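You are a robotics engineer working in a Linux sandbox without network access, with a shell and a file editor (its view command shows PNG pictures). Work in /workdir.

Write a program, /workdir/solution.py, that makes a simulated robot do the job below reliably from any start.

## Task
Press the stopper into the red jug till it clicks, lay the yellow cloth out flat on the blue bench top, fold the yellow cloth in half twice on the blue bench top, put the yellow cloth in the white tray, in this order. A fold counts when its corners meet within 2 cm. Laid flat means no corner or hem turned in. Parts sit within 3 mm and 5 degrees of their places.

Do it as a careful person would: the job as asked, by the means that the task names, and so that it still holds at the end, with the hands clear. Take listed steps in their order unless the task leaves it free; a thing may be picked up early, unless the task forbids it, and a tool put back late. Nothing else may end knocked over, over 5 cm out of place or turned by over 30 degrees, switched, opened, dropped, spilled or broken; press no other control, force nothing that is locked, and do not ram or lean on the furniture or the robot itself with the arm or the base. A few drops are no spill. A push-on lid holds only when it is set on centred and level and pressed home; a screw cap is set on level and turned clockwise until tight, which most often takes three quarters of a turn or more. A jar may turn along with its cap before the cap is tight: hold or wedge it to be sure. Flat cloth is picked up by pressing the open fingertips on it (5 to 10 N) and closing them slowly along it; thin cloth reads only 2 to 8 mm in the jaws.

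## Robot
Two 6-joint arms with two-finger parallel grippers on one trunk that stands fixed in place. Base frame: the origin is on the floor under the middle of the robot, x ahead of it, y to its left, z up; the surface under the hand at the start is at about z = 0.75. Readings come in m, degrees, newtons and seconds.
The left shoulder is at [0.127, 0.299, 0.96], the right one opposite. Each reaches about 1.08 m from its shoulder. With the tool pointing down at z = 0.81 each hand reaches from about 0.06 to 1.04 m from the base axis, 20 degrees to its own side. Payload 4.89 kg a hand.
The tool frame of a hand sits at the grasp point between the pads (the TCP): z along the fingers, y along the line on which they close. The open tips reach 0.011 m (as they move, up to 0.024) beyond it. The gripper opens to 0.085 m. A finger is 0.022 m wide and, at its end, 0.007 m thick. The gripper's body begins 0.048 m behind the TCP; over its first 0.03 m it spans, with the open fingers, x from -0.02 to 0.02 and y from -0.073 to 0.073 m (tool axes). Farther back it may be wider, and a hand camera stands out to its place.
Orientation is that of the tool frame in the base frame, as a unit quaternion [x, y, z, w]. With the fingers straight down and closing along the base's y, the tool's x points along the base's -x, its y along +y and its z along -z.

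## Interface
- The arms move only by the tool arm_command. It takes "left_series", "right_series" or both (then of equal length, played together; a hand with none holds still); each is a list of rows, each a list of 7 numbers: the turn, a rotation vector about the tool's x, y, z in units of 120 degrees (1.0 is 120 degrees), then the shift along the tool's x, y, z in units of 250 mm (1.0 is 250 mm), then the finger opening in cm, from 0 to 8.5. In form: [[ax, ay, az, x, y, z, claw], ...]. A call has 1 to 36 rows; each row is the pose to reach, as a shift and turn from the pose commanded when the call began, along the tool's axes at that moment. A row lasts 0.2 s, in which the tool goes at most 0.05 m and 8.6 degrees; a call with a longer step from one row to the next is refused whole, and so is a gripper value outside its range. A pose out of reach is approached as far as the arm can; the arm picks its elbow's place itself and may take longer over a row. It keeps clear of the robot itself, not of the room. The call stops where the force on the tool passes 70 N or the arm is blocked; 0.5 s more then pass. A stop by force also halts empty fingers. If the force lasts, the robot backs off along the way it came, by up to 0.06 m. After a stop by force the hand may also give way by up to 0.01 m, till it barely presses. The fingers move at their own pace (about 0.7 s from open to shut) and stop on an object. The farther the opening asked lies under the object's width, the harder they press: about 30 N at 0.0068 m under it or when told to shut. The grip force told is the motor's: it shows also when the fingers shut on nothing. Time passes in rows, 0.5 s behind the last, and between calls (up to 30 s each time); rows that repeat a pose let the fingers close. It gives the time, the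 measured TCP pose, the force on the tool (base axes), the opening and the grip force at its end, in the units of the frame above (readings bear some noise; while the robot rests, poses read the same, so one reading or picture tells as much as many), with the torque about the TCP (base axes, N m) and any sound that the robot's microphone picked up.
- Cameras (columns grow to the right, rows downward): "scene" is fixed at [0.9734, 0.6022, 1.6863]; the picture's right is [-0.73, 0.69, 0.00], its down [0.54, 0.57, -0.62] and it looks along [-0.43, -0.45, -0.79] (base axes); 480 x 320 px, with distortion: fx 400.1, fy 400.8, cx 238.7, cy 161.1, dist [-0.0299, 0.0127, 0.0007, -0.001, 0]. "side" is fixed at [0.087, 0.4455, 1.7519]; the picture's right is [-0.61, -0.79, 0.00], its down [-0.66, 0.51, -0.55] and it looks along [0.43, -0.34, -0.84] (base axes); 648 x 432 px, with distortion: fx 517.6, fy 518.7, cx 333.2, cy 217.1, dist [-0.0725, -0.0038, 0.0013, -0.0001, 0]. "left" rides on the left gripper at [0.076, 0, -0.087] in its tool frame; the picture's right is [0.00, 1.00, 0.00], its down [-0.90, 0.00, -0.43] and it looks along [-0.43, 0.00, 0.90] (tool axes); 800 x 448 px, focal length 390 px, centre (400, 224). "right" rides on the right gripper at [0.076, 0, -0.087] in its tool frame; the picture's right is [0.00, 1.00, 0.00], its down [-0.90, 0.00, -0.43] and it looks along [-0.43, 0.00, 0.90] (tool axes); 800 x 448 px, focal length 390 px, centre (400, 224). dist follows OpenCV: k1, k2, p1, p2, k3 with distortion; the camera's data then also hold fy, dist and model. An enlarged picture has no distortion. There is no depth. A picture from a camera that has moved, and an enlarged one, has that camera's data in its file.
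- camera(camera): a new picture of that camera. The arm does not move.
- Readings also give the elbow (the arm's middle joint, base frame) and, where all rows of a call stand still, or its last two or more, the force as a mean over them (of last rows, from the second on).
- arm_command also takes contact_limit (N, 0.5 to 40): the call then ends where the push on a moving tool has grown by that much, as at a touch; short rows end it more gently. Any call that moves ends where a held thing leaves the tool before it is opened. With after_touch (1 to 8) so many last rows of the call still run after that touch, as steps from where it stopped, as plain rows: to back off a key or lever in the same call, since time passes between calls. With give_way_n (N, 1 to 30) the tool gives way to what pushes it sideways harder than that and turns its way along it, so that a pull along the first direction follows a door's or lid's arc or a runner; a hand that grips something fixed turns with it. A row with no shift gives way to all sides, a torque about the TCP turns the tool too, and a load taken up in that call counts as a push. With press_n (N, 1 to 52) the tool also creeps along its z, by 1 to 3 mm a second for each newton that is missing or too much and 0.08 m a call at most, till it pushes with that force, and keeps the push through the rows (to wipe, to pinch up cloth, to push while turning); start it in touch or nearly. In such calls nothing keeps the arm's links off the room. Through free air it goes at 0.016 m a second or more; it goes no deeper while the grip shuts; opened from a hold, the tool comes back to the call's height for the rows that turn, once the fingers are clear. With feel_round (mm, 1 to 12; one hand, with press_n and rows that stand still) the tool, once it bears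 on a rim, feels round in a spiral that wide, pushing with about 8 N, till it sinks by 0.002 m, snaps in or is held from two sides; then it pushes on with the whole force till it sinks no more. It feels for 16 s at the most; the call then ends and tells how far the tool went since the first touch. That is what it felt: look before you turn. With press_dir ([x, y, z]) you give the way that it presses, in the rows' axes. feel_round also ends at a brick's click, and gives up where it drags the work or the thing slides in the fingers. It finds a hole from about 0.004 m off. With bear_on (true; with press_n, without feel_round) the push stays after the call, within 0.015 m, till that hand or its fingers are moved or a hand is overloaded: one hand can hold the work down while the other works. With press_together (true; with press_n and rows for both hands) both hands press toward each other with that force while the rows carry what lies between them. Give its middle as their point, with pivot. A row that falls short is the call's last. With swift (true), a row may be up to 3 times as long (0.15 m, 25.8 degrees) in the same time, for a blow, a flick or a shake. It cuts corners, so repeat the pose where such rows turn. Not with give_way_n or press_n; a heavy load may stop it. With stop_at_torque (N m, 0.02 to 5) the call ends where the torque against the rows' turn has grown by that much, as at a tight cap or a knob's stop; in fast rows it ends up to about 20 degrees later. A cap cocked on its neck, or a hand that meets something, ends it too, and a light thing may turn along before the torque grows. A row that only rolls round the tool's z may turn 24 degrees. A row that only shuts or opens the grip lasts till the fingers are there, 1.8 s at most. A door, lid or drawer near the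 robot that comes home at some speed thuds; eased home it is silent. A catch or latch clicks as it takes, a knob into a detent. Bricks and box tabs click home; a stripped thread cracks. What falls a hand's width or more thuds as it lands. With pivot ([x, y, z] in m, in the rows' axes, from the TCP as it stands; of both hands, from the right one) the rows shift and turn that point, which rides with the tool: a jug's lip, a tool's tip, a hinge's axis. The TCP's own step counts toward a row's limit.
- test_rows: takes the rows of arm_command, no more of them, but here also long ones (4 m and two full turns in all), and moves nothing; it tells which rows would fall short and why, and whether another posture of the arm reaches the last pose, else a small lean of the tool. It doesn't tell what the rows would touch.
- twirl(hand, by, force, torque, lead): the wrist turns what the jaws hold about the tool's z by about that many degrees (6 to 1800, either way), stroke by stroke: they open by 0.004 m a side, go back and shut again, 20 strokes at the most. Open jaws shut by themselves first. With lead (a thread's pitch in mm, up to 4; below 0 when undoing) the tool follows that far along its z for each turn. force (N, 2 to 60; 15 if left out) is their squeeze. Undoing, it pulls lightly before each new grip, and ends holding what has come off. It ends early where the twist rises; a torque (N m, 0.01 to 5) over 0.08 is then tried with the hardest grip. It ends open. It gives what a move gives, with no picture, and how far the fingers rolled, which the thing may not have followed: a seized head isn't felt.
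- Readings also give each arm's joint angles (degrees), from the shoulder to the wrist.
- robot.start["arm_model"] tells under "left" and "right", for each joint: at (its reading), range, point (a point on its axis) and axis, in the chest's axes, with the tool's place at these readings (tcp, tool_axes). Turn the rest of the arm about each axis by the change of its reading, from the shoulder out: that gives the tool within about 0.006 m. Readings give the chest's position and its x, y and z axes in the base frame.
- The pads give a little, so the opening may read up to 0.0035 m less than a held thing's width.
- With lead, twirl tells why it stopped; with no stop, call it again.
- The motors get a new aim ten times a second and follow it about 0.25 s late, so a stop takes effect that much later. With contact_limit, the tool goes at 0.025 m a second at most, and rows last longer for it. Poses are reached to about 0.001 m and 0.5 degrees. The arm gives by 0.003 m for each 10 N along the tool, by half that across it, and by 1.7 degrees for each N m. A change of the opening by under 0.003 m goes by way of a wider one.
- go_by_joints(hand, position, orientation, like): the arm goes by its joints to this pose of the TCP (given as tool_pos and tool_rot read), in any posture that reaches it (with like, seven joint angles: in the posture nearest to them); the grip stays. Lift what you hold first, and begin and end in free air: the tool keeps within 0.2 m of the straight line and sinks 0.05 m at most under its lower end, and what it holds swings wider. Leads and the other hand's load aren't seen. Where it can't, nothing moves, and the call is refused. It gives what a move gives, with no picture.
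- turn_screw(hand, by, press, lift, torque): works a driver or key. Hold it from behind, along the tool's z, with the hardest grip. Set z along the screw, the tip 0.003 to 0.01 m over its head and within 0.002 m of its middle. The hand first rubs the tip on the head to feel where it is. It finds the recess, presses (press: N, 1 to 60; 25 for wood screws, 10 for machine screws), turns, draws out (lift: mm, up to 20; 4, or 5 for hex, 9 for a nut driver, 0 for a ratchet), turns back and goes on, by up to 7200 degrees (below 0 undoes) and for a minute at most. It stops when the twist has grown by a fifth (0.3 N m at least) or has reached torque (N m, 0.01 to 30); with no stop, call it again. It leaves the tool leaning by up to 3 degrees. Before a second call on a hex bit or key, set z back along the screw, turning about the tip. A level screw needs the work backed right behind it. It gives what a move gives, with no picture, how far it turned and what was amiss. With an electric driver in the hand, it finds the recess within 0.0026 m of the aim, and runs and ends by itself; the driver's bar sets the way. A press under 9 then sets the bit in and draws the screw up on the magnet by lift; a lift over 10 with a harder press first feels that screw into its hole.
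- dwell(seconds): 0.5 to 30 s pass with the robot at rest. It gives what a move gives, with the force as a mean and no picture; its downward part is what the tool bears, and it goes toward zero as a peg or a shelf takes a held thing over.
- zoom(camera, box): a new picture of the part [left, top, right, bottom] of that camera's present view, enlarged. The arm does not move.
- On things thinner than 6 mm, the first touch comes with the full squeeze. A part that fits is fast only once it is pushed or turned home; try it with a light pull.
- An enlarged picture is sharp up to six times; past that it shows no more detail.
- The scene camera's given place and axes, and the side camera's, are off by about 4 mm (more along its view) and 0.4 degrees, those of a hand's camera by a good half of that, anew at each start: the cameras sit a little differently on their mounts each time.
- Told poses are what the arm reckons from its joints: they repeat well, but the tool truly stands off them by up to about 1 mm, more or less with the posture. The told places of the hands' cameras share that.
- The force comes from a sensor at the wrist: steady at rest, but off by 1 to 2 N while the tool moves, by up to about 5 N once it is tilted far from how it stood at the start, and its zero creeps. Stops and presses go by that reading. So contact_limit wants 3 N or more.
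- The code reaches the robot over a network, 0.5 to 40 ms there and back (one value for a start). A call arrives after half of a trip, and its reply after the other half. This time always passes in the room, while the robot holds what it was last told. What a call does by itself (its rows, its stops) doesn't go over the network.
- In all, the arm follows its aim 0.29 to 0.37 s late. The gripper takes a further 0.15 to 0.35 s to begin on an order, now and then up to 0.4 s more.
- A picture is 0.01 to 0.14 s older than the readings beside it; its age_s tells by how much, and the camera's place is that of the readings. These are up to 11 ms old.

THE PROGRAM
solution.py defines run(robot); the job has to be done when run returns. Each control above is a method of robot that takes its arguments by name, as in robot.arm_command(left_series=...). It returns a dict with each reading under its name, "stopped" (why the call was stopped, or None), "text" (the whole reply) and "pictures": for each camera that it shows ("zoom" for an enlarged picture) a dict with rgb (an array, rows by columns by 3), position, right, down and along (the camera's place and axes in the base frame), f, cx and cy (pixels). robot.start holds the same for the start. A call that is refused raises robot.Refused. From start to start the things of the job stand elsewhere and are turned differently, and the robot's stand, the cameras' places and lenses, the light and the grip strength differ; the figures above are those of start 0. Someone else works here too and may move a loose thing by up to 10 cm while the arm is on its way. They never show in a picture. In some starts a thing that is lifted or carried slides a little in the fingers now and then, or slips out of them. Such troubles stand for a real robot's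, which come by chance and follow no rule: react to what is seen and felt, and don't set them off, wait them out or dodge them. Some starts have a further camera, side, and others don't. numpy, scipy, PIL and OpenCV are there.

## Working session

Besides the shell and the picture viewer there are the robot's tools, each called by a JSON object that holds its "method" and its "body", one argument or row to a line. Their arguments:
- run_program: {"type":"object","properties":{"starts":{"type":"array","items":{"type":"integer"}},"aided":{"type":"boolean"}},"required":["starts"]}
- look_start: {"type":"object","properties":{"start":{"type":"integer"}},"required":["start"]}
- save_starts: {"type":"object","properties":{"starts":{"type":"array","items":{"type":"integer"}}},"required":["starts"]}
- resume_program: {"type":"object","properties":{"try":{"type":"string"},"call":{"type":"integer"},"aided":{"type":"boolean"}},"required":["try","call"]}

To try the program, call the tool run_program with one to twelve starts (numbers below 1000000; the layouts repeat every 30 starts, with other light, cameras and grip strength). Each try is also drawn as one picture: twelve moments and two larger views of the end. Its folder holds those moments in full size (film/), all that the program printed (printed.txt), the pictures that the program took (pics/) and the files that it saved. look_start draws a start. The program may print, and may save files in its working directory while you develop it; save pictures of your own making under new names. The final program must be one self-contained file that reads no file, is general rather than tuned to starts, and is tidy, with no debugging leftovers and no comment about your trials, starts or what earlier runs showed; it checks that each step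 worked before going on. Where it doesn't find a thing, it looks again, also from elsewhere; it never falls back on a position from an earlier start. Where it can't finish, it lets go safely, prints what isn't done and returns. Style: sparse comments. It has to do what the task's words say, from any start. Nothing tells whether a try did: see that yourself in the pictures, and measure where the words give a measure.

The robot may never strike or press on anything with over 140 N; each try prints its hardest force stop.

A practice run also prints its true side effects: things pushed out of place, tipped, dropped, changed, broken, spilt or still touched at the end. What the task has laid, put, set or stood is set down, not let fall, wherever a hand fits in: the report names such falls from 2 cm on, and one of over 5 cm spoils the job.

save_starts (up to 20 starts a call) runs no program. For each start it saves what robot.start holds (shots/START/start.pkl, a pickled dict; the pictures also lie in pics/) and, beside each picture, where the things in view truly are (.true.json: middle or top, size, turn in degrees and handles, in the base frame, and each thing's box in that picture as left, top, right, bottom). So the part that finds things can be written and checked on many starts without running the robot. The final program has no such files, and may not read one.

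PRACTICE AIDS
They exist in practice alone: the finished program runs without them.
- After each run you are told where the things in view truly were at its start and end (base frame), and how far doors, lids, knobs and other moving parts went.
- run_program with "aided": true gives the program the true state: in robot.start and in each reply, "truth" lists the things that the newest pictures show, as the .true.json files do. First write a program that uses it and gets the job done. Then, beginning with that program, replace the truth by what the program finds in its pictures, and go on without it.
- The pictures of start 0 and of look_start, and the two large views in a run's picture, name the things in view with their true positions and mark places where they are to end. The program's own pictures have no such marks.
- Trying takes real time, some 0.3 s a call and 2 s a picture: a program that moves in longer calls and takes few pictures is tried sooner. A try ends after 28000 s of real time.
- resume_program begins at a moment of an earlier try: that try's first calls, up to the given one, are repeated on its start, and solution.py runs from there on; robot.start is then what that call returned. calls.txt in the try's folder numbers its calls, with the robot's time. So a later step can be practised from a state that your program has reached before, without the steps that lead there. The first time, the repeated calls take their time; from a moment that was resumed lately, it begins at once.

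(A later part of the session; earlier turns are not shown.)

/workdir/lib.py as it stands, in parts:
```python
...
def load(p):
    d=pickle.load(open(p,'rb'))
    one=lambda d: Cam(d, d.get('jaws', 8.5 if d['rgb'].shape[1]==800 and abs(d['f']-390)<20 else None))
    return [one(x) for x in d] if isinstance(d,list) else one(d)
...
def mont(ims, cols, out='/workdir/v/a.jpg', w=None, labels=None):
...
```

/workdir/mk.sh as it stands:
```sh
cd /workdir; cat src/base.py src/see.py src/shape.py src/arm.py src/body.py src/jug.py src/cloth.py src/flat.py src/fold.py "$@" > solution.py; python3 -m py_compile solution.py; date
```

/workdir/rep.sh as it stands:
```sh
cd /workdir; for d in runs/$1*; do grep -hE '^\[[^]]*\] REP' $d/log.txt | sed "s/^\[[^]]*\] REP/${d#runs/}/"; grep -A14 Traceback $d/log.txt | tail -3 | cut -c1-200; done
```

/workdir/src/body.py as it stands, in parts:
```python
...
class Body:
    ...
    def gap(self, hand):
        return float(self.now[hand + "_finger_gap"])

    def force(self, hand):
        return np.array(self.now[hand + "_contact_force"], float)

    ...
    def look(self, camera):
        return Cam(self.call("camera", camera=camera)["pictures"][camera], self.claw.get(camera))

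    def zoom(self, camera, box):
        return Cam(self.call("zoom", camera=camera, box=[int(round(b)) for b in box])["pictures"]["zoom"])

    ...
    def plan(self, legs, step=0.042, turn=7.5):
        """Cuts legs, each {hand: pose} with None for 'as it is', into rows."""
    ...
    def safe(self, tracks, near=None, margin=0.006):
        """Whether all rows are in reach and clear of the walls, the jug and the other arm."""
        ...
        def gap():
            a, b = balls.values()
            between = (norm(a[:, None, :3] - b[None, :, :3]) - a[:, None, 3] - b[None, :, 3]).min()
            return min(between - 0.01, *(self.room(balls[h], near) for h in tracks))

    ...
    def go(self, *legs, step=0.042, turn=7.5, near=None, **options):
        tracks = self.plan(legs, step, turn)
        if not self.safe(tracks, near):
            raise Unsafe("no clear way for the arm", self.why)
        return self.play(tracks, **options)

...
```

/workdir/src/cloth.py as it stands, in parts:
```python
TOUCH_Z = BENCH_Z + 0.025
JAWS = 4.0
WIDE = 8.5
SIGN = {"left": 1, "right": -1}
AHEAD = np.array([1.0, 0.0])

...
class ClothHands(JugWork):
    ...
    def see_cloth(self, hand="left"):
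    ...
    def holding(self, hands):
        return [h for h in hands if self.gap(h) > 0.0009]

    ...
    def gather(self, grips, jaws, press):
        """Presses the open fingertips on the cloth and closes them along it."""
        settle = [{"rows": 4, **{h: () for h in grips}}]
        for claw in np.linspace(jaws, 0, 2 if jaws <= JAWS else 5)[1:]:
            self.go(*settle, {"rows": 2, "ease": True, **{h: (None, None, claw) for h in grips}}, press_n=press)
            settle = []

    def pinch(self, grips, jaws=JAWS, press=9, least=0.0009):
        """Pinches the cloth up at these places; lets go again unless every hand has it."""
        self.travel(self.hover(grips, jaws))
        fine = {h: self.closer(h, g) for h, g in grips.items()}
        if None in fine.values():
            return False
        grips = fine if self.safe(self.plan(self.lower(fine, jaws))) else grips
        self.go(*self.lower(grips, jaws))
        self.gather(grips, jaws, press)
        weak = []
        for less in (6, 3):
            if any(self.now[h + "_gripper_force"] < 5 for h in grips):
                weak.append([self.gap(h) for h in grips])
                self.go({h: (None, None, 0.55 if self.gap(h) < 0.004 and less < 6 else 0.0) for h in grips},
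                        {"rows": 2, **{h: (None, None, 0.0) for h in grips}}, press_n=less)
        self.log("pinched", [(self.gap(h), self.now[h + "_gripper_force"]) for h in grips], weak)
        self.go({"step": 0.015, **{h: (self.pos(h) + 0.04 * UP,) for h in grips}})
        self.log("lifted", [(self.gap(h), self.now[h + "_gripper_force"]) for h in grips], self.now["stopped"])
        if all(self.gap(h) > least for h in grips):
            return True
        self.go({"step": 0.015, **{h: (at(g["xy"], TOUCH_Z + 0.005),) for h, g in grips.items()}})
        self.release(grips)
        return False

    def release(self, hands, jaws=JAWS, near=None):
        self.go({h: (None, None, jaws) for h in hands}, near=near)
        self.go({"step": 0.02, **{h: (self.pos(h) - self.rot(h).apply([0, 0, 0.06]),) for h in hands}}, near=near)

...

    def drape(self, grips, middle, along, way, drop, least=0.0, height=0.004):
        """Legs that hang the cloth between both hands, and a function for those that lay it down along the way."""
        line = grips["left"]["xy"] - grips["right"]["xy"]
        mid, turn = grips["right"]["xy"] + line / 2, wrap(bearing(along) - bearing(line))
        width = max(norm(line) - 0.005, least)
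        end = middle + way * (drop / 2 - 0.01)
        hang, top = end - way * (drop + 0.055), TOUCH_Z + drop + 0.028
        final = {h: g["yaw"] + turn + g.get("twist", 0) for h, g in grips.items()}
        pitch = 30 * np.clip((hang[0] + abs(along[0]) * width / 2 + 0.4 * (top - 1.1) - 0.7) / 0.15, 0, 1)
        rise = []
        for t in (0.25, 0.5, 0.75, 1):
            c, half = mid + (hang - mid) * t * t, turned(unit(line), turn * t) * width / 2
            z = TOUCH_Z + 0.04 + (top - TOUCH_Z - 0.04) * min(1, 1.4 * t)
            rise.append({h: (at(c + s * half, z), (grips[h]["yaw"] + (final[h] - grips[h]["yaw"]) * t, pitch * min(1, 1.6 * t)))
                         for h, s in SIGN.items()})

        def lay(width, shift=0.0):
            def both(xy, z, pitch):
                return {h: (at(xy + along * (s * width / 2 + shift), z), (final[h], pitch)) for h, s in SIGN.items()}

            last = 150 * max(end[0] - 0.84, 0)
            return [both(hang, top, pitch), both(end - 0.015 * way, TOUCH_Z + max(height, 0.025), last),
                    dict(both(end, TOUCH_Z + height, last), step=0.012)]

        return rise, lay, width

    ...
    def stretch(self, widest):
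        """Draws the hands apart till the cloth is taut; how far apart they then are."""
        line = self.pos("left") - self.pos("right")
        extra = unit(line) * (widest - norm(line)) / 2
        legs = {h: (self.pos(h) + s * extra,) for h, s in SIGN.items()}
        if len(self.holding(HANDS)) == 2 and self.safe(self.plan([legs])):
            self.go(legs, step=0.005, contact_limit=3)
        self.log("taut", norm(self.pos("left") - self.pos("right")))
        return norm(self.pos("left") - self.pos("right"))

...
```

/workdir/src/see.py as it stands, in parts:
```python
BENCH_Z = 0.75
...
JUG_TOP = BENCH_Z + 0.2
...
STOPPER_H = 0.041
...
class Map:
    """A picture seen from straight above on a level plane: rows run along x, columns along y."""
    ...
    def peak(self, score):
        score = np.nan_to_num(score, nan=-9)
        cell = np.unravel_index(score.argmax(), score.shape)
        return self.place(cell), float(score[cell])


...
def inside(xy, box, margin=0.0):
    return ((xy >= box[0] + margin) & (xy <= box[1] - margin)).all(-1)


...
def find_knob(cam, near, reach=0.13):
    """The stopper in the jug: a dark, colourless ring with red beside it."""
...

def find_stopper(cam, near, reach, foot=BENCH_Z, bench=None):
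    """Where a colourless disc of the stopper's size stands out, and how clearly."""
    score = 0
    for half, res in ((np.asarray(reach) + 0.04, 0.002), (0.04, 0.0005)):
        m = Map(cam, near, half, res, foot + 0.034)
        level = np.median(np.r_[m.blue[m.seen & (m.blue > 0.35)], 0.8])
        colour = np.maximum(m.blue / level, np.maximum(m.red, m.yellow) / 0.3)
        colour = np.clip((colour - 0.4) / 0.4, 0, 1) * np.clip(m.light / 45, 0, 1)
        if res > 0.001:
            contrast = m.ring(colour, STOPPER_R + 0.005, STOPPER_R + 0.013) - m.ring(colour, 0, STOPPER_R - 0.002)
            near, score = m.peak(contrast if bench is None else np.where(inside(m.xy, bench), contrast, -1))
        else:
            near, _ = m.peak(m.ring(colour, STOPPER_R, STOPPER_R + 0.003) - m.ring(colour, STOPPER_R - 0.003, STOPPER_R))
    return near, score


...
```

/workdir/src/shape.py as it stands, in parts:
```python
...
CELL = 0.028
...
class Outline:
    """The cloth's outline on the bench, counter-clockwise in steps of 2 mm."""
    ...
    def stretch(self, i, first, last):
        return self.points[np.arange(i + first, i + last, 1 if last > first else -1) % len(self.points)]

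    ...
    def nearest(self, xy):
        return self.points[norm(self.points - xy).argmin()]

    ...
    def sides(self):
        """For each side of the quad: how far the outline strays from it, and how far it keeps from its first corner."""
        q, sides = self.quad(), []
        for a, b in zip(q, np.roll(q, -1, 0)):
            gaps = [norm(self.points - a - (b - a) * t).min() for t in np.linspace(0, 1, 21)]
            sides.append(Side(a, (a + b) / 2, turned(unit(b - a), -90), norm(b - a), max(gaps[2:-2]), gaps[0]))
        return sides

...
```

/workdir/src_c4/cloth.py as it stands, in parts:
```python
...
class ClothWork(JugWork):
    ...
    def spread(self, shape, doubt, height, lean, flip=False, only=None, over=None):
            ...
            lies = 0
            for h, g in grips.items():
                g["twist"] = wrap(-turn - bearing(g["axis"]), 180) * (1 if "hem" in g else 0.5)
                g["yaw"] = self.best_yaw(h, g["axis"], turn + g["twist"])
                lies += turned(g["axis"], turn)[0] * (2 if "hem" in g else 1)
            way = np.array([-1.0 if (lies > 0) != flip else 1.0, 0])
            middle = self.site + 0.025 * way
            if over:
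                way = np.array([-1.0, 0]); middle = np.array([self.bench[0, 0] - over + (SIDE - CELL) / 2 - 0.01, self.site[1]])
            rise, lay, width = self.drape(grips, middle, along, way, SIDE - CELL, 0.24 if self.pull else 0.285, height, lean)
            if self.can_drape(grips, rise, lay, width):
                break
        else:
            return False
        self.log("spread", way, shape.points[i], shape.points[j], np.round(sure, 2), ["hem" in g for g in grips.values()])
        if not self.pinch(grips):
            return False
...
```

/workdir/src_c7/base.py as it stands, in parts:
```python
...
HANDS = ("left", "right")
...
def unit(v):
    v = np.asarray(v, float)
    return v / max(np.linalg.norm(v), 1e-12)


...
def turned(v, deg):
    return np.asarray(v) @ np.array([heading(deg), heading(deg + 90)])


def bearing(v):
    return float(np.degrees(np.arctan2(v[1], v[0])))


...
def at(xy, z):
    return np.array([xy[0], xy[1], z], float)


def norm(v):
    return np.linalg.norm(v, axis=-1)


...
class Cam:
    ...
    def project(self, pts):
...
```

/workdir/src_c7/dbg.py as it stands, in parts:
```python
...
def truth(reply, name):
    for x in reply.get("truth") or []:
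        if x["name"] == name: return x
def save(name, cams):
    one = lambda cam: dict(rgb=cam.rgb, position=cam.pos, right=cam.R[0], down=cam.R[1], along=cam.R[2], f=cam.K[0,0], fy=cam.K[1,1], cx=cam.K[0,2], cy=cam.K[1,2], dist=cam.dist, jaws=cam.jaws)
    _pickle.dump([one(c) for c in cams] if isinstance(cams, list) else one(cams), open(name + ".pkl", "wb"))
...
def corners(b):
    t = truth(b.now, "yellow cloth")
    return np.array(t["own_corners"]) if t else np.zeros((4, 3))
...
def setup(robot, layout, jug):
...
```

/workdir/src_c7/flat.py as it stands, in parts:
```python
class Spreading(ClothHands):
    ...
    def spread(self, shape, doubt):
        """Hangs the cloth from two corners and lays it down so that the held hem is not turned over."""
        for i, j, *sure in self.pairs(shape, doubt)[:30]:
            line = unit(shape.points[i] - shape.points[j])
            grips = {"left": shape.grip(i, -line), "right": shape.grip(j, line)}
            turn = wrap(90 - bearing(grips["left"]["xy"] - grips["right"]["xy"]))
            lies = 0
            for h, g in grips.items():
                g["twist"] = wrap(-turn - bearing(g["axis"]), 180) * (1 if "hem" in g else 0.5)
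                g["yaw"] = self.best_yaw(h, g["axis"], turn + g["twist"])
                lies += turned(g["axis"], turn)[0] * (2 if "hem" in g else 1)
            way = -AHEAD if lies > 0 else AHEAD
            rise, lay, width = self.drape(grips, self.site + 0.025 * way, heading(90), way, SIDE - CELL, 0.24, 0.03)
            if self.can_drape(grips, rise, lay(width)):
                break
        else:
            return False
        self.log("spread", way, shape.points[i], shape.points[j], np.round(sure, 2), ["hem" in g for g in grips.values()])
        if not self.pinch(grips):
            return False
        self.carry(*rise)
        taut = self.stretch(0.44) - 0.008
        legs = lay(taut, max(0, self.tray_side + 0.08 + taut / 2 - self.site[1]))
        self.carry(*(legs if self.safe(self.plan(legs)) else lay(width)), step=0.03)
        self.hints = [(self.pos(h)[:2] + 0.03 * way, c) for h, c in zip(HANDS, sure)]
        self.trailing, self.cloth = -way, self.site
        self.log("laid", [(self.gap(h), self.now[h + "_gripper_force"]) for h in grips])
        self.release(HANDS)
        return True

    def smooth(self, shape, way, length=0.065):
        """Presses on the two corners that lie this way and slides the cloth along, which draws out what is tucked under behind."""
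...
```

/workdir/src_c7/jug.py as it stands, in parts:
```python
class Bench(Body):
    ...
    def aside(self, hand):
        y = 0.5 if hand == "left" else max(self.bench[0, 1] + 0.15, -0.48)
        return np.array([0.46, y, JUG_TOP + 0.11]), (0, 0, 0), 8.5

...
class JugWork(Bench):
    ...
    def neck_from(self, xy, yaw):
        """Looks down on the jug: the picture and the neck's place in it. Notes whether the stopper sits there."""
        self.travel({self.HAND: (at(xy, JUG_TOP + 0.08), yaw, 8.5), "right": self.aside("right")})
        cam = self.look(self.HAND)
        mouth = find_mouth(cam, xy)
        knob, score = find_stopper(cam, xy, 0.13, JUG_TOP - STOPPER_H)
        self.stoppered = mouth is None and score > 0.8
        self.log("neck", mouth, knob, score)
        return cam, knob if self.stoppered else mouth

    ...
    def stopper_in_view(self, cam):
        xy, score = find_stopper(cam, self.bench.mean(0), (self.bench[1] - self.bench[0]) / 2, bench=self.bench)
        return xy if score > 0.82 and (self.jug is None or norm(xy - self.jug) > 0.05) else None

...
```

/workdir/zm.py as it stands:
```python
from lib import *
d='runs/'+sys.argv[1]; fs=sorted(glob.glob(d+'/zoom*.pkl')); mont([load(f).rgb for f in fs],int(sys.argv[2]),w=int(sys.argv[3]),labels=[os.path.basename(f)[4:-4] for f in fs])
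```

```bash
cd /workdir && python3 - <<'P'
s=open('src/see.py').read()
s=s.replace('def find_stopper(cam, near, reach, foot=BENCH_Z, bench=None):','def find_stopper(cam, near, reach, bench):').replace('foot + 0.034','BENCH_Z + 0.034')
s=s.replace('m.peak(contrast if bench is None else np.where(inside(m.xy, bench), contrast, -1))','m.peak(np.where(inside(m.xy, bench), contrast, -1))')
open('src/see.py','w').write(s)
s=open('src/jug.py').read()
s=s.replace('find_stopper(cam, xy, 0.13, JUG_TOP - STOPPER_H)','find_knob(cam, xy)').replace('mouth is None and score > 0.8','mouth is None and score > 0.55').replace('bench=self.bench','self.bench')
open('src/jug.py','w').write(s)
P
cat > fl.py <<'P'
import re,sys,glob
for d in sorted(glob.glob('runs/'+sys.argv[1]+'*')):
    o=[]
    for l in open(d+'/log.txt'):
        m=re.match(r'\[(\d+)\.\d \d+s c(\d+)\] (\S+) ?(.*)',l)
        if not m: continue
        t,c,k,r=m.groups()
        if k=='view': o.append('%.2f'%float(r.split()[0])+f'(c{c})')
        elif k in('trail','spread','smooth','swivel','comb','sweep'): o.append(k[:3].upper())
        elif k=='lifted':
            g=re.findall(r'\((\d\.\d+),',r)
            if min(map(float,g))<0.001: o.append('miss')
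        elif k=='taut': o.append('w%.0f'%(1000*float(r)))
        elif k in('fold','REDO','UNSAFE','stopped','no','not','PARKED','STOWED','FAILED','DONE'): o.append(f'<{k}@{t}>')
    print(d[5:],' '.join(o))
P
python3 fl.py 061
```

```text
061_start32 
061_start36 
061_start39 <PARKED@55> 0.27(c38) TRA 0.33(c49) SPR w253 0.39(c62) 0.39(c64) SPR w296 0.29(c81) 0.28(c83) SPR miss <no@180> 0.28(c96) SPR miss <no@203> 0.28(c107) TRA 0.39(c119) SPR w345 0.77(c132) 0.76(c134) SMO 0.80(c143) COM 0.94(c152) SWE 0.86(c156) SWI 0.94(c165) COM 0.95(c174) COM 0.95(c185) SWI 0.95(c192) COM 0.89(c201) SWI 0.91(c208) SWI 0.95(c215) <fold@468> 0.49(c232) 0.50(c239) <fold@520> 0.26(c257) 0.27(c270) <UNSAFE@582> <REDO@583> 0.27(c275) TRA 0.25(c287) SPR miss <no@640> 0.25(c300) SPR w246 0.38(c314) 0.38(c316) SPR w266 0.77(c329) SMO 0.93(c336) SWI 0.93(c343) SWI 0.93(c350) SWI 0.94(c357) SWI 0.93(c364) SWI 0.93(c373) COM 0.86(c382) SWE 0.94(c386) SWI 0.94(c393) COM 0.94(c402) SWI 0.95(c409) SWI 0.95(c416) SWI 0.94(c423) 0.94(c427) SPR w295 0.95(c440) SMO 0.97(c447) COM 0.97(c456) <fold@1031> 0.48(c473) 0.49(c480) <fold@1082> 0.26(c498) 0.27(c511) <UNSAFE@1140> <REDO@1141> <FAILED@1141> <DONE@1157>
061_start41 <PARKED@55> 0.24(c38) TRA 0.28(c50) SPR w304 0.87(c64) SMO 0.87(c71) COM 0.87(c82) SWI 0.86(c89) SWI 0.85(c98) COM 1.00(c109) <fold@230> 0.51(c124) 0.51(c131) <fold@279> 0.26(c149) 0.27(c162) <UNSAFE@341> <REDO@342> 0.27(c167) TRA 0.28(c179) SPR w228 0.25(c192) 0.25(c194) SPR miss <no@434> 0.24(c207) TRA 0.44(c221) SPR w290 0.72(c234) SMO 0.85(c241) SWI 0.84(c248) COM 0.84(c257) SWE 0.84(c261) COM 0.84(c270) SWI 0.85(c277) COM 0.86(c286) SWE 0.88(c290) SWI 0.87(c299) COM 1.00(c308) <fold@689> miss <REDO@712> <FAILED@712> <DONE@757>
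061_start42 <PARKED@51> 0.30(c38) TRA 0.35(c49) SPR w374 0.41(c62) 0.41(c64) SPR w293 0.74(c77) SMO 0.87(c84) COM 0.88(c93) SWE 0.88(c97) SWI 0.88(c104) COM 0.92(c113) SWI 0.94(c120) SWE 0.94(c124) SWI 0.94(c131) COM 0.93(c140) SWI 0.94(c147) SWI 0.95(c154) SWI 0.96(c161) <fold@360> 0.49(c176) 0.50(c183) <fold@407> 0.24(c201) 0.25(c214) <UNSAFE@464> <REDO@465> 0.25(c219) TRA 0.27(c233) SPR w268 0.50(c250) 0.49(c252) SPR w280 0.55(c267) 0.55(c269) SPR w233 0.88(c284) SMO 0.94(c291) SWI 0.93(c300) COM 0.94(c309) SWI 0.93(c316) COM 0.95(c325) <fold@699> miss <REDO@719> <FAILED@719> <DONE@735>
061_start43 <PARKED@54> 0.25(c38) TRA 0.39(c49) SPR w268 0.69(c62) SMO 0.79(c69) SWI 0.77(c76) COM 0.98(c87) <fold@175> 0.50(c102) 0.51(c109) <fold@224> 0.27(c127) 0.27(c140) <UNSAFE@286> <REDO@288> 0.27(c145) TRA 0.31(c157) SPR w310 0.33(c170) 0.33(c172) SPR w289 0.51(c187) 0.50(c189) SPR miss <no@424> 0.49(c202) SPR w295 0.35(c215) 0.35(c217) SPR w321 0.56(c230) 0.56(c232) SPR w279 0.96(c245) SMO 0.97(c252) COM 0.97(c263) SWI 0.97(c270) SWE 0.97(c274) <fold@596> 0.50(c289) 0.50(c296) <fold@645> 0.26(c314) <REDO@680> <FAILED@680> <DONE@697>
```

```bash
cd /workdir && cat > vw.py <<'P'
from lib import *
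B=np.array([[0,-1],[1.3,1.]]); ims=[];L=[]
half=float(os.environ.get('HALF',0.22)); cols=int(os.environ.get('COLS',5)); w=int(os.environ.get('W',300))
for a in sys.argv[1:]:
    r,ns=a.split(':')
    for n in ns.split(','):
        c=load(f'runs/{r}/view{int(n):03d}.pkl'); sh=Outline(c,(0.65,0),(0.4,0.65),B,0.004)
        ims.append(Map(c,sh.middle,half,2*half/w,0.752).rgb.clip(0,255).astype(np.uint8)); L.append(r[9:]+':'+n)
mont(ims,cols,labels=L)
P
python3 vw.py 061_start39:336,343,350,364,373,382,393,423,440,456 061_start42:113,120,140,147,161 061_start43:245,263,274 061_start39:215 061_start42:325; grep -h "flat?" runs/061_start39/log.txt | tail -18 | cut -d' ' -f3-
```

```text
c192] flat? -178:328/39/61 -87:337/2/4 3:329/3/5 93:333/37/6
c201] flat? -179:329/3/4 -88:303/3/4 1:332/2/4 93:303/1/6
c208] flat? 180:297/3/3 -92:329/3/4 -2:312/8/4 91:338/1/9
c215] flat? -96:332/4/9 -9:320/4/4 82:325/4/4 170:332/4/7
c336] flat? -173:317/3/7 -84:333/2/7 8:318/5/11 96:324/5/12
c343] flat? -92:321/2/4 -3:332/2/8 91:325/4/11 178:311/6/7
c350] flat? -176:317/3/6 -87:330/2/8 5:316/5/10 93:324/4/5
c357] flat? -172:324/2/8 -80:320/3/10 6:316/6/6 98:333/2/9
c364] flat? -92:327/2/9 -2:312/5/9 85:328/3/3 178:327/5/12
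c373] flat? -95:329/2/11 -6:316/6/7 84:321/4/8 172:320/5/7
c382] flat? -179:330/8/4 -85:343/3/14 16:320/5/19 92:260/9/1
c386] flat? -177:332/3/2 -82:341/1/10 10:323/3/12 96:303/4/4
c393] flat? -171:333/1/8 -80:328/1/9 8:304/6/6 95:334/2/2
c402] flat? -89:323/6/8 -1:314/5/7 87:326/2/4 180:334/2/7
c409] flat? -175:318/6/7 -86:322/4/8 3:326/5/7 95:336/1/7
c416] flat? -173:315/4/5 -85:332/2/3 7:331/2/7 98:330/2/9
c447] flat? -93:332/3/7 -2:330/2/5 88:330/3/6 177:327/2/20
c456] flat? -179:327/4/10 -89:332/3/5 2:333/2/6 92:326/2/6
```

View /workdir/v/a.jpg

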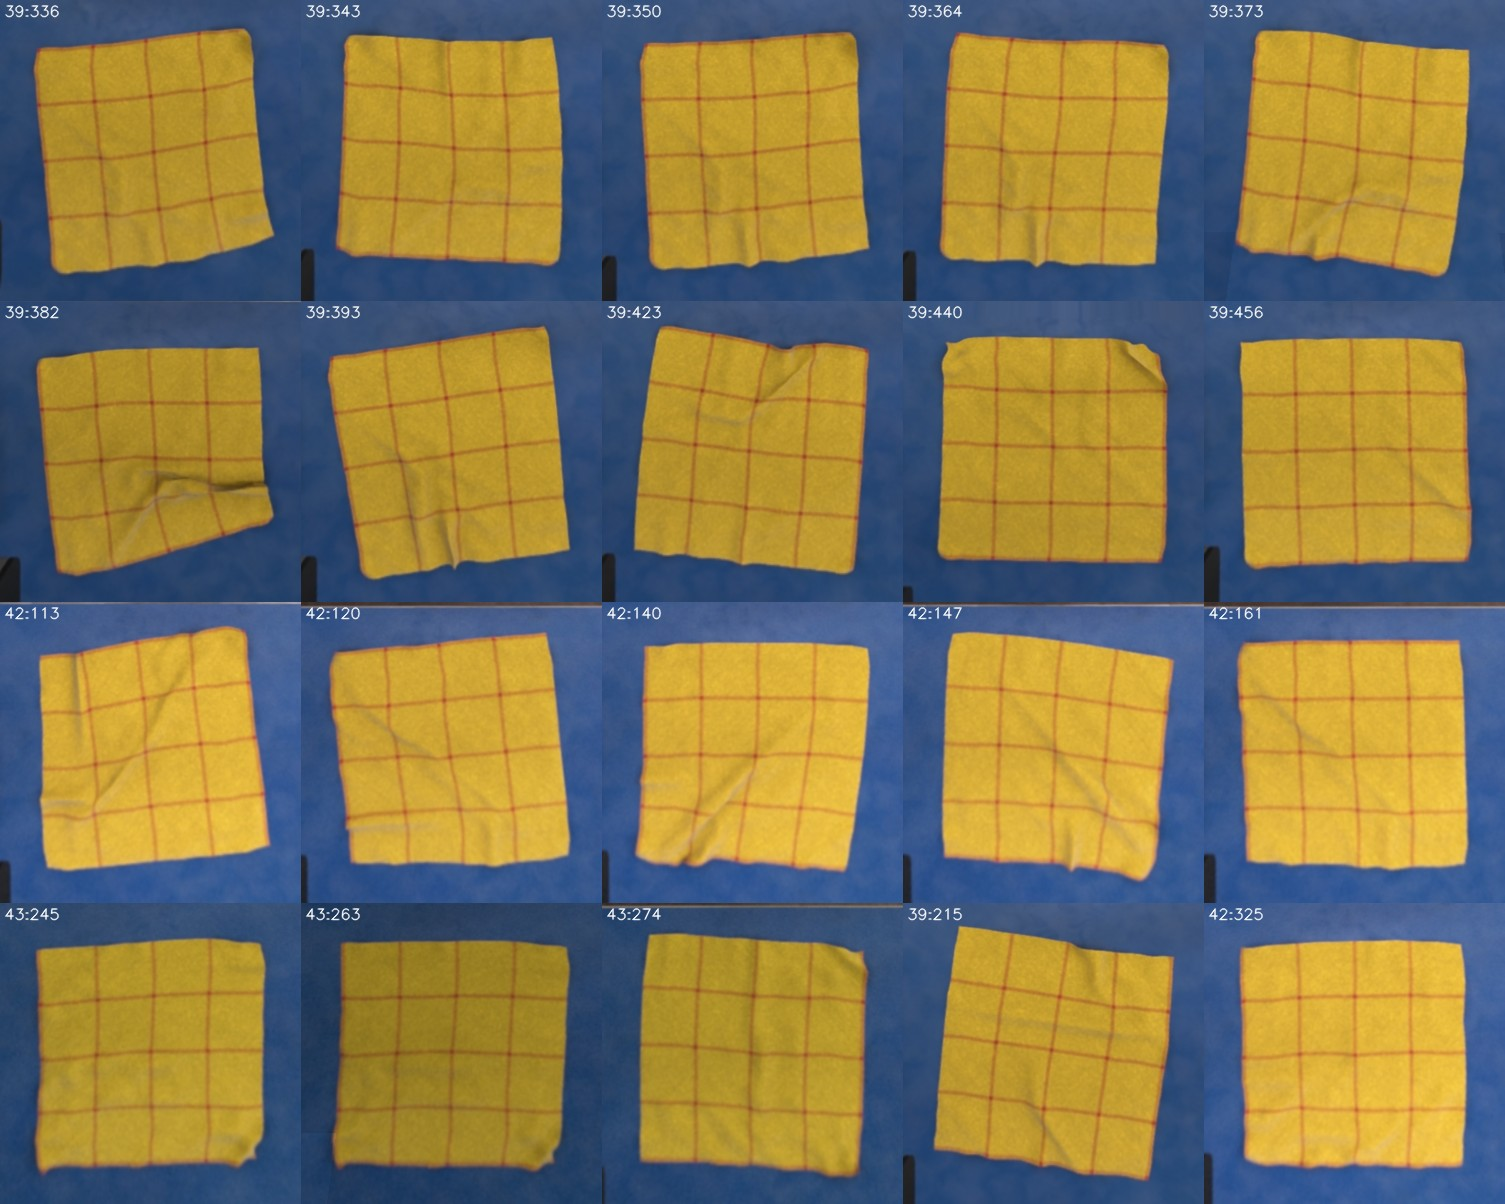

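```bash
cd /workdir && cat >> lib.py <<'P'
def truths(d):
    T={}
    for l in open(d+'/truth.jsonl'):
        r=json.loads(l)
        for t in r['truth']:
            if t['name']=='yellow cloth' and 'own_corners' in t: T[r['call']]=t
    return T
P
cat > cn.py <<'P'
from lib import *
ims=[];L=[]
for a in sys.argv[1:]:
    r,ns=a.split(':'); T=truths('runs/'+r)
    for n in map(int,ns.split(',')):
        c=load(f'runs/{r}/view{n:03d}.pkl'); C=np.array(T[n]['own_corners'])
        print(r,n,{k:v for k,v in T[n].items() if 'open' in k},(1000*norm(C-np.roll(C,-1,0))).round(),(1000*C[:,2]-750).round())
        for k in range(4):
            m=Map(c,C[k],0.045,0.0005,0.752); im=np.ascontiguousarray(m.rgb.clip(0,255).astype(np.uint8)); cv2.circle(im,(90,90),2,(255,255,255),-1); ims.append(im); L.append(f"{r[9:]}:{n} c{k} z{1000*C[k,2]-750:.0f}")
mont(ims,8,labels=L)
P
python3 cn.py 061_start42:77,84,113,161 061_start39:440,456,215 061_start43:245,274,87 061_start41:109,308
```

```text
061_start42 77 {'lies_open': 0.74} [289. 280. 267. 199.] [23.  1.  1.  1.]
061_start42 84 {'lies_open': 0.88} [309. 289. 268. 252.] [2. 1. 1. 1.]
061_start42 113 {'lies_open': 0.92} [319. 330. 313. 303.] [1. 1. 1. 1.]
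061_start42 161 {'lies_open': 0.97} [319. 329. 322. 322.] [1. 1. 1. 1.]
061_start39 440 {'lies_open': 0.96} [307. 299. 317. 326.] [1. 0. 1. 1.]
061_start39 456 {'lies_open': 0.98} [322. 324. 330. 325.] [1. 1. 5. 1.]
061_start39 215 {'lies_open': 0.96} [319. 333. 320. 332.] [1. 1. 1. 1.]
061_start43 245 {'lies_open': 0.94} [313. 327. 316. 305.] [23.  1.  4.  1.]
061_start43 274 {'lies_open': 0.97} [316. 332. 313. 311.] [22.  1.  3.  1.]
061_start43 87 {'lies_open': 0.98} [333. 313. 331. 327.] [-5.  1.  1.  1.]
061_start41 109 {'lies_open': 0.98} [326. 332. 331. 331.] [1. 1. 6. 1.]
061_start41 308 {'lies_open': 0.98} [326. 332. 320. 327.] [ 5.  1.  7. 15.]
```

View /workdir/v/a.jpg

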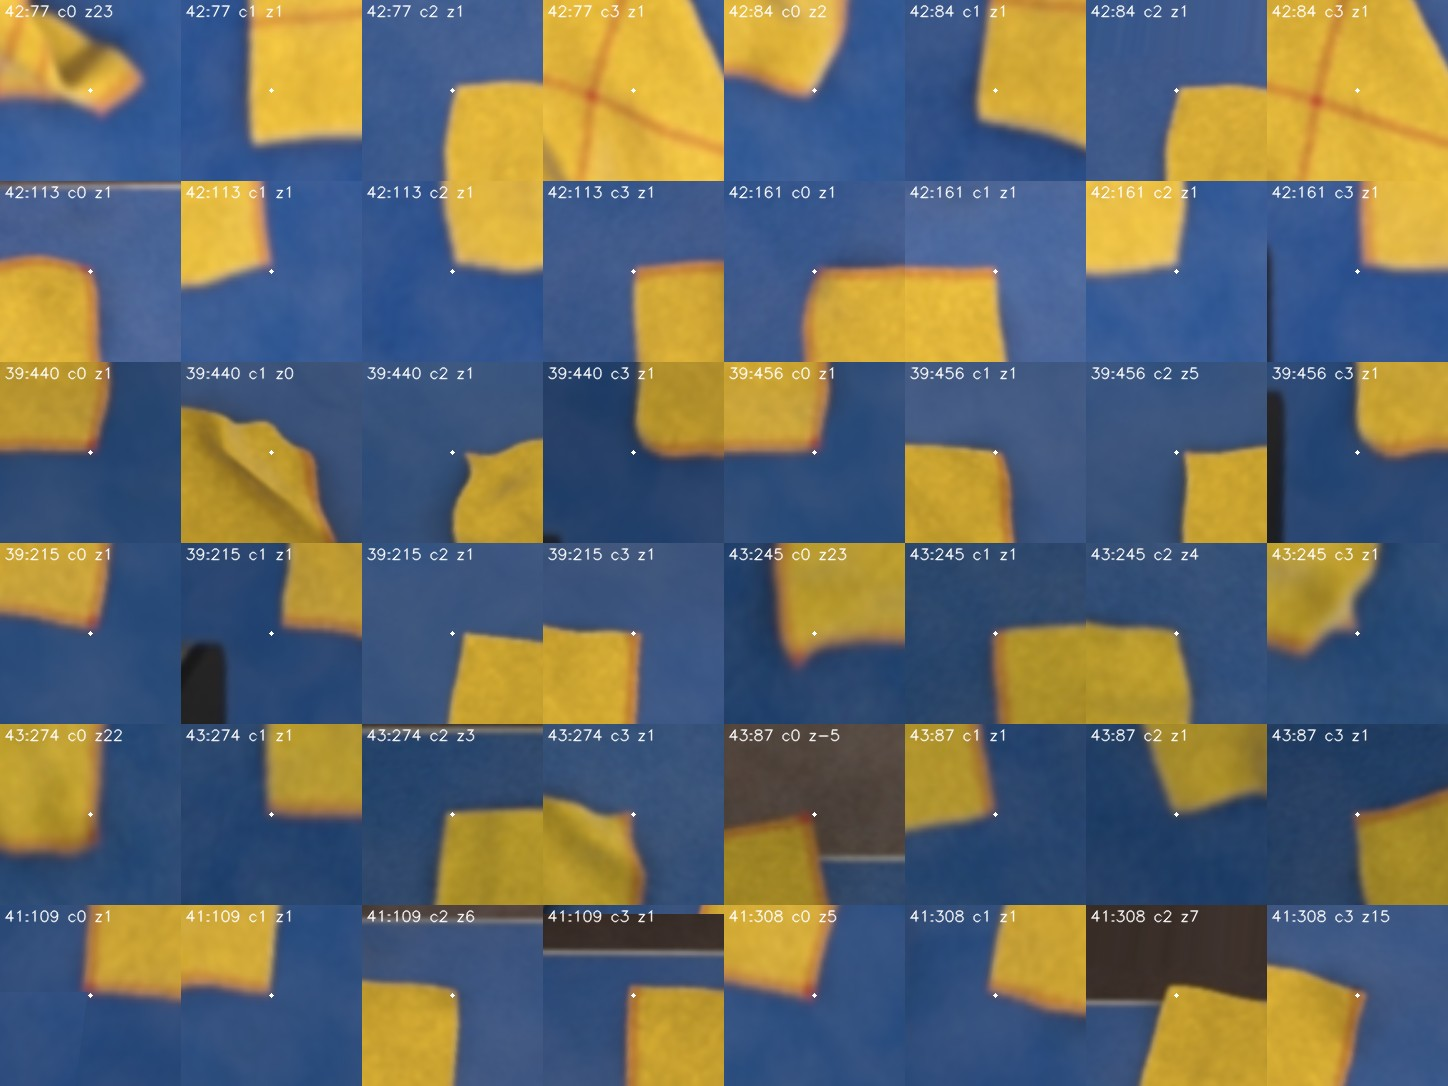

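```bash
cd /workdir && ls runs/061_start42/film | tr '\n' ' '; ls runs/061_start43/hover2[4-9]* runs/061_start43/hover3* runs/061_start42/hover1[6-9]* runs/061_start42/hover3* runs/061_start39/hover4* | tr '\n' ' '; cat > t24.py <<'P'
from lib import *
ims=[];L=[]
for r,f,k in [('43','hover277',0),('43','hover278',0),('43','hover299',0),('43','hover300',0),('42','hover186',0),('42','hover187',0),('39','hover483',1),('39','hover484',1)]:
    d='runs/061_start'+r; T=truths(d)
    for g in glob.glob(f'{d}/{f}*'):
        c=load(g); ims.append(c.rgb); L.append(r+g[-14:])
mont(ims,3,w=520,labels=L)
P
python3 t24.py
```

```text
00_0s.png 01_37s.png 02_60s.png 03_101s.png 04_131s.png 05_199s.png 06_256s.png 07_361s.png 08_429s.png 09_542s.png 10_638s.png 11_735s.png runs/061_start39/hover429left.pkl runs/061_start39/hover430right.pkl runs/061_start39/hover458left.pkl runs/061_start39/hover459right.pkl runs/061_start39/hover482left.pkl runs/061_start39/hover483right.pkl runs/061_start42/hover163left.pkl runs/061_start42/hover164right.pkl runs/061_start42/hover185left.pkl runs/061_start42/hover186right.pkl runs/061_start42/hover327left.pkl runs/061_start42/hover328right.pkl runs/061_start43/hover276left.pkl runs/061_start43/hover277right.pkl runs/061_start43/hover298left.pkl runs/061_start43/hover299right.pkl ls: cannot access 'runs/061_start43/hover3*': No such file or directory
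```

View /workdir/v/a.jpg

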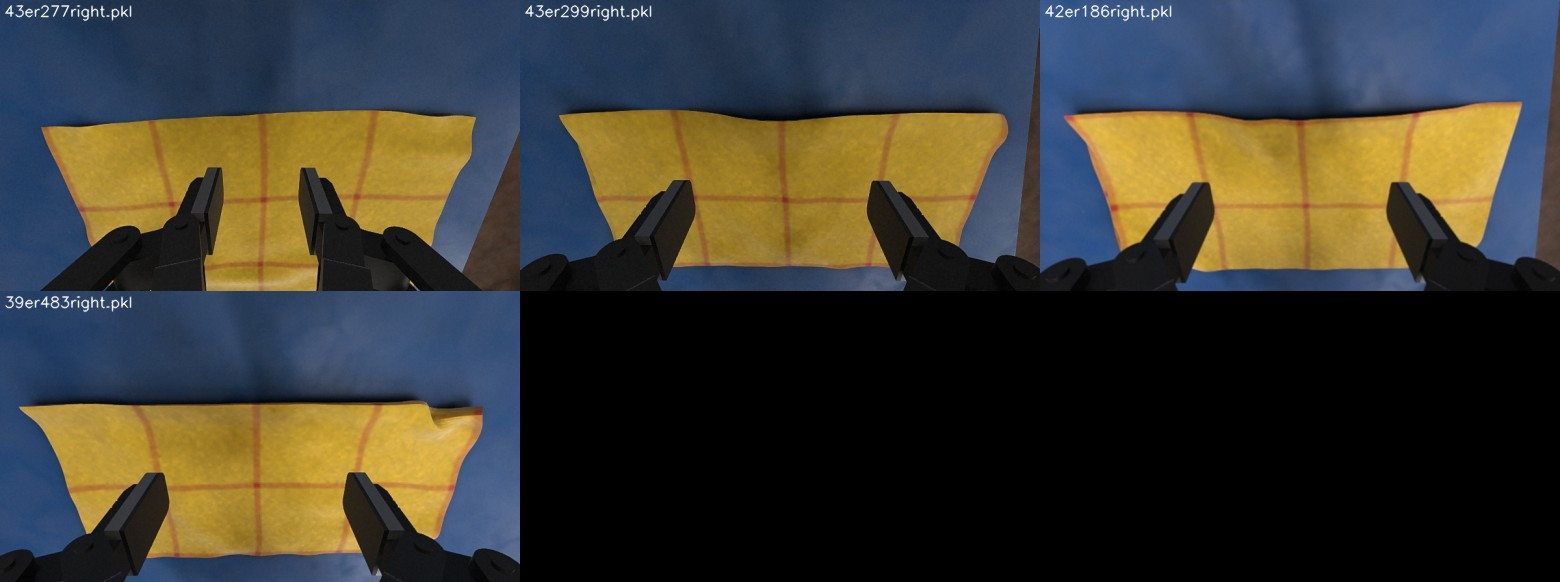

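```bash
cd /workdir && python3 - <<'P'
s=open('src/cloth.py').read()
s=s.replace('''**{h: (None, None, claw) for h in grips}}, press_n=press)''','''**{h: (None, None, max(claw, SHUT[h])) for h in grips}}, press_n=press)''')
s=s.replace('''            if any(self.now[h + "_gripper_force"] < 5 for h in grips):''','''            if any(self.now[h + "_gripper_force"] < 5 and self.gap(h) > SHUT[h] / 100 + 0.0005 * bool(SHUT[h]) for h in grips):''')
s=s.replace('''{"rows": 2, **{h: (None, None, 0.0) for h in grips}}, press_n=less)''','''{"rows": 2, **{h: (None, None, SHUT[h]) for h in grips}}, press_n=less)''')
s=s.replace('WIDE = 8.5\n','WIDE = 8.5\nSHUT = dict(left=0.0, right=0.0)\n')
s=s.replace('width = max(norm(line) - 0.005, least)','width = norm(line) - 0.01').replace('drop, least=0.0, height=0.004):','drop, height=0.03):')
s=s.replace('''        if len(self.holding(HANDS)) == 2 and self.safe(self.plan([legs])):''','''        tension = (self.force("right") - self.force("left")) @ unit(line) / 2
        if len(self.holding(HANDS)) == 2 and tension < 2 and self.safe(self.plan([legs])):''')
open('src/cloth.py','w').write(s)
s=open('src/flat.py').read()
s=s.replace('SIDE - CELL, 0.24, 0.03)','SIDE - CELL)')
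open('src/flat.py','w').write(s)
P
cat >> src/dbg.py <<'E'

def sides_true(b, name):
    C = corners(b); b.log("REP", name, (1000 * norm(C - np.roll(C, -1, 0))).round(), (1000 * C[:, 2] - 750).round(), truth(b.now, "yellow cloth")["lies_open"])

def corner_zooms(b, name, ks=range(4)):
    cam = b.look("left"); C = corners(b); sides_true(b, name)
    for k in ks:
        u, v = cam.project(C[k] + 0.02 * unit(C.mean(0) - C[k])); u, v = np.clip(u, 45, 755), np.clip(v, 36, 412)
        save(f"zoom{b.ncall:03d}{name}c{k}", b.zoom("left", [u - 45, v - 36, u + 45, v + 36]))
E
cat > src/e7.py <<'E'

@guarded
def run(robot):
    b = setup(robot, 9, (0.396, 0.518))
    b.cloth = np.array([0.6, 0.035])
    SHUT["right"] = 0.25
    shape = b.see_cloth(); sides_true(b, "start")
    for n in range(2):
        b.trailing = AHEAD * (1 if n else -1); b.hints = []
        b.spread(shape, 0.0)
        shape = b.see_cloth(); sides_true(b, "spread")
        b.smooth(shape, b.trailing)
        shape = b.see_cloth(); corner_zooms(b, f"s{n}")
        if n == 0: keep = b.trailing
E
sh mk.sh src/dbg.py src/e7.py
```

```text
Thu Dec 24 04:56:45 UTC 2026
```

{"method": "resume_program", "body": {
  "try": "028_start9",
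  "call": 145,
  "aided": true
}}

```text
start 9: the program ran to its end; ended at 397 s after 58 calls; force stops 0; side effects: none; picture: runs/062_start9/film.png
truly, at the start (base frame, m): small red jug middle [0.456, 0.155, 0.842], turned -58.0 degrees; small black stopper middle [0.515, 0.283, 0.77], turned 6.0 degrees; yellow cloth middle [0.713, 0.253, 0.769], its own corners [[0.621, 0.269, 0.775], [0.671, 0.15, 0.77], [0.719, 0.153, 0.751], [0.721, 0.376, 0.751]], 27% lying open; blue bench top top [0.675, -0.02, 0.75], turned -90.0 degrees; tray top [0.545, -0.34, 0.754], turned -90.0 degrees; white tray middle [0.545, -0.34, 0.766], turned -90.0 degrees
truly, at the end (base frame, m): small red jug middle [0.39, 0.528, 0.842], turned -58.0 degrees; small black stopper middle [0.396, 0.518, 0.931], turned 4.0 degrees; yellow cloth middle [0.653, 0.087, 0.755], its own corners [[0.766, 0.289, 0.752], [0.789, 0.023, 0.751], [0.535, -0.109, 0.751], [0.532, 0.175, 0.751]], 81% lying open; blue bench top top [0.675, -0.02, 0.75], turned -90.0 degrees; tray top [0.545, -0.34, 0.754], turned -90.0 degrees; white tray middle [0.545, -0.34, 0.766], turned -90.0 degrees
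```

```bash
cd /workdir; sh rep.sh 062; grep -hE "\] (spread|pinched|lifted|laid|taut)" runs/062*/log.txt | cut -c1-150; python3 zm.py 062_start9 4 360
```

```text
062_start9 start [325. 328. 327. 326.] [1. 1. 5. 1.] 0.99
062_start9 spread [163. 257. 246. 249.] [ 1.  8. 13.  7.] 0.32
062_start9 s0 [163. 257. 246. 249.] [ 1.  8. 13.  7.] 0.32
062_start9 spread [267. 263. 232. 230.] [3. 1. 1. 1.] 0.75
062_start9 s1 [267. 286. 284. 260.] [2. 1. 1. 1.] 0.81
[288.6 6s c2] spread [-1. -0.] [0.4039 0.2006] [ 0.4147 -0.1289] [0.99 0.67] [True, True]
[304.0 63s c8] pinched [(0.002, 13.5), (0.0028, 2.5)] [[0.002, 0.0032]]
[305.3 68s c9] lifted [(0.002, 14.1), (0.0024, 1.0)] None
[312.9 97s c11] taut 0.4406046527216888
[317.6 114s c12] laid [(0.002, 13.4), (0.002, 0.0)]
[331.9 146s c29] spread [-1. -0.] [0.7233 0.3224] [0.4752 0.2899] [0.58 0.  ] [True, False]
[358.9 217s c36] pinched [(0.0015, 36.4), (0.0028, 2.2)] [[0.0015, 0.0032], [0.0015, 0.0032]]
[360.1 223s c37] lifted [(0.0015, 36.7), (0.0028, 1.6)] None
[366.5 250s c39] taut 0.23900309621425408
[372.0 274s c40] laid [(0.0013, 36.8), (0.0028, 1.9)]
```

View /workdir/v/a.jpg

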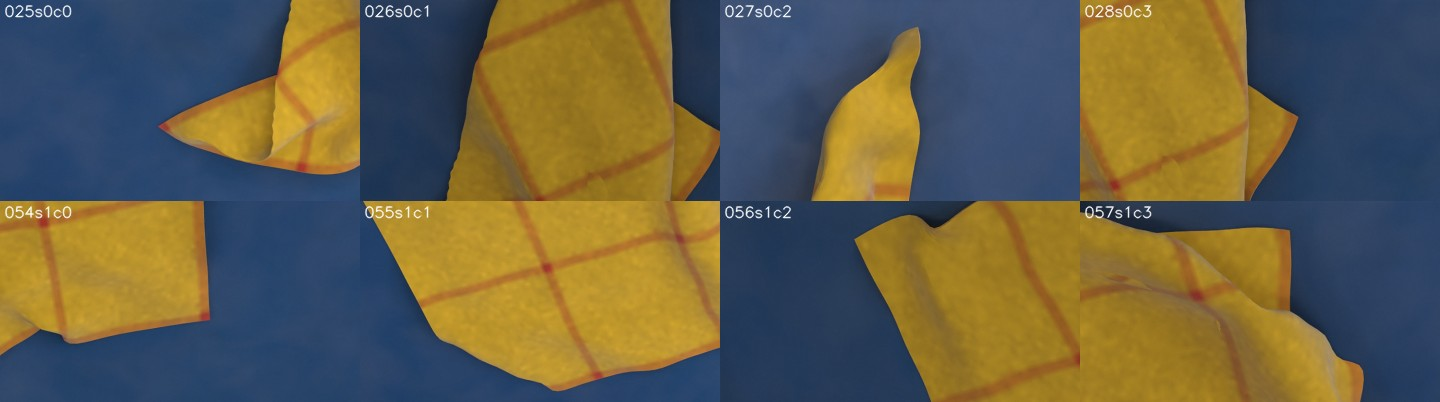

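```bash
cd /workdir && cat > src/e7.py <<'E'

@guarded
def run(robot):
    b = setup(robot, 9, (0.396, 0.518))
    b.cloth = np.array([0.6, 0.035])
    shape = b.see_cloth(); sides_true(b, "start")
    b.smooth(shape, AHEAD); shape = b.see_cloth()
    for n in range(2):
        for way, insets, shut in ((-AHEAD, (0.028, 0.028), (0, 0.13)), (AHEAD, (0.036, 0.054), (0, 0))):
            side = max(shape.sides(), key=lambda s: s.out @ way)
            along = turned(side.out, 90) * np.sign(side.out[0])
            grips = {}
            for (h, s), inset, c in zip(SIGN.items(), insets, shut):
                tip = shape.nearest(side.middle + s * along * (side.length / 2 + 0.02) + 0.02 * side.out)
                grips[h] = dict(edge=tip, xy=tip - inset * side.out - s * 0.014 * along, yaw=bearing(along) - 90 - 90 * s)
                SHUT[h] = c
            if b.pinch(grips):
                if n: b.stretch(0.33)
                b.go({"step": 0.015, **{h: (at(g["xy"] + 0.03 * side.out, TOUCH_Z + 0.01),) for h, g in grips.items()}})
                b.release(HANDS)
            shape = b.see_cloth(); sides_true(b, "put")
        b.smooth(shape, AHEAD, 0.04); shape = b.see_cloth()
        b.smooth(shape, -AHEAD, 0.05); shape = b.see_cloth()
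        corner_zooms(b, f"s{n}"); b.log("REP", corners(b).ravel())
E
sh mk.sh src/dbg.py src/e7.py
```

```text
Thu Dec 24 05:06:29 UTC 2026
```

{"method": "resume_program", "body": {
  "try": "028_start9",
  "call": 145,
  "aided": true
}}

```text
start 9: the program ran to its end; ended at 458 s after 99 calls; force stops 0; side effects: none; picture: runs/063_start9/film.png
truly, at the start (base frame, m): small red jug middle [0.456, 0.155, 0.842], turned -58.0 degrees; small black stopper middle [0.515, 0.283, 0.77], turned 6.0 degrees; yellow cloth middle [0.713, 0.253, 0.769], its own corners [[0.621, 0.269, 0.775], [0.671, 0.15, 0.77], [0.719, 0.153, 0.751], [0.721, 0.376, 0.751]], 27% lying open; blue bench top top [0.675, -0.02, 0.75], turned -90.0 degrees; tray top [0.545, -0.34, 0.754], turned -90.0 degrees; white tray middle [0.545, -0.34, 0.766], turned -90.0 degrees
truly, at the end (base frame, m): small red jug middle [0.39, 0.528, 0.842], turned -58.0 degrees; small black stopper middle [0.396, 0.518, 0.931], turned 4.0 degrees; yellow cloth middle [0.606, 0.038, 0.752], its own corners [[0.704, -0.126, 0.751], [0.449, -0.125, 0.755], [0.448, 0.204, 0.756], [0.769, 0.177, 0.758]], 88% lying open; blue bench top top [0.675, -0.02, 0.75], turned -90.0 degrees; tray top [0.545, -0.34, 0.754], turned -90.0 degrees; white tray middle [0.545, -0.34, 0.766], turned -90.0 degrees
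```

```bash
cd /workdir; sh rep.sh 063; grep -hE "\] (spread|pinched|laid|taut)" runs/063*/log.txt | cut -c1-150; python3 zm.py 063_start9 4 360
```

```text
063_start9 start [325. 328. 327. 326.] [1. 1. 5. 1.] 0.99
063_start9 put [328. 317. 317. 329.] [1. 1. 1. 1.] 0.91
063_start9 put [236. 333. 319. 314.] [1. 3. 9. 1.] 0.87
063_start9 s0 [263. 333. 327. 314.] [1. 3. 7. 1.] 0.9
063_start9 [ 0.723 -0.13   0.751  0.46  -0.122  0.753  0.463  0.211  0.757  0.788  0.177  0.751]
063_start9 put [251. 312. 310. 314.] [1. 1. 1. 1.] 0.8
063_start9 put [205. 329. 298. 315.] [1. 5. 7. 1.] 0.8
063_start9 s1 [255. 329. 322. 310.] [1. 5. 6. 8.] 0.88
063_start9 [ 0.704 -0.126  0.751  0.449 -0.125  0.755  0.448  0.204  0.756  0.769  0.177  0.758]
[316.1 81s c14] pinched [(0.002, 15.4), (0.0024, 6.2)] []
[338.8 146s c25] pinched [(0.0024, 36.7), (0.002, 11.1)] []
[391.7 277s c57] pinched [(0.002, 13.1), (0.002, 11.4)] []
[394.2 287s c59] taut 0.3162294894534664
[415.5 341s c69] pinched [(0.002, 14.4), (0.002, 12.3)] []
[417.9 350s c71] taut 0.2967819738461216
```

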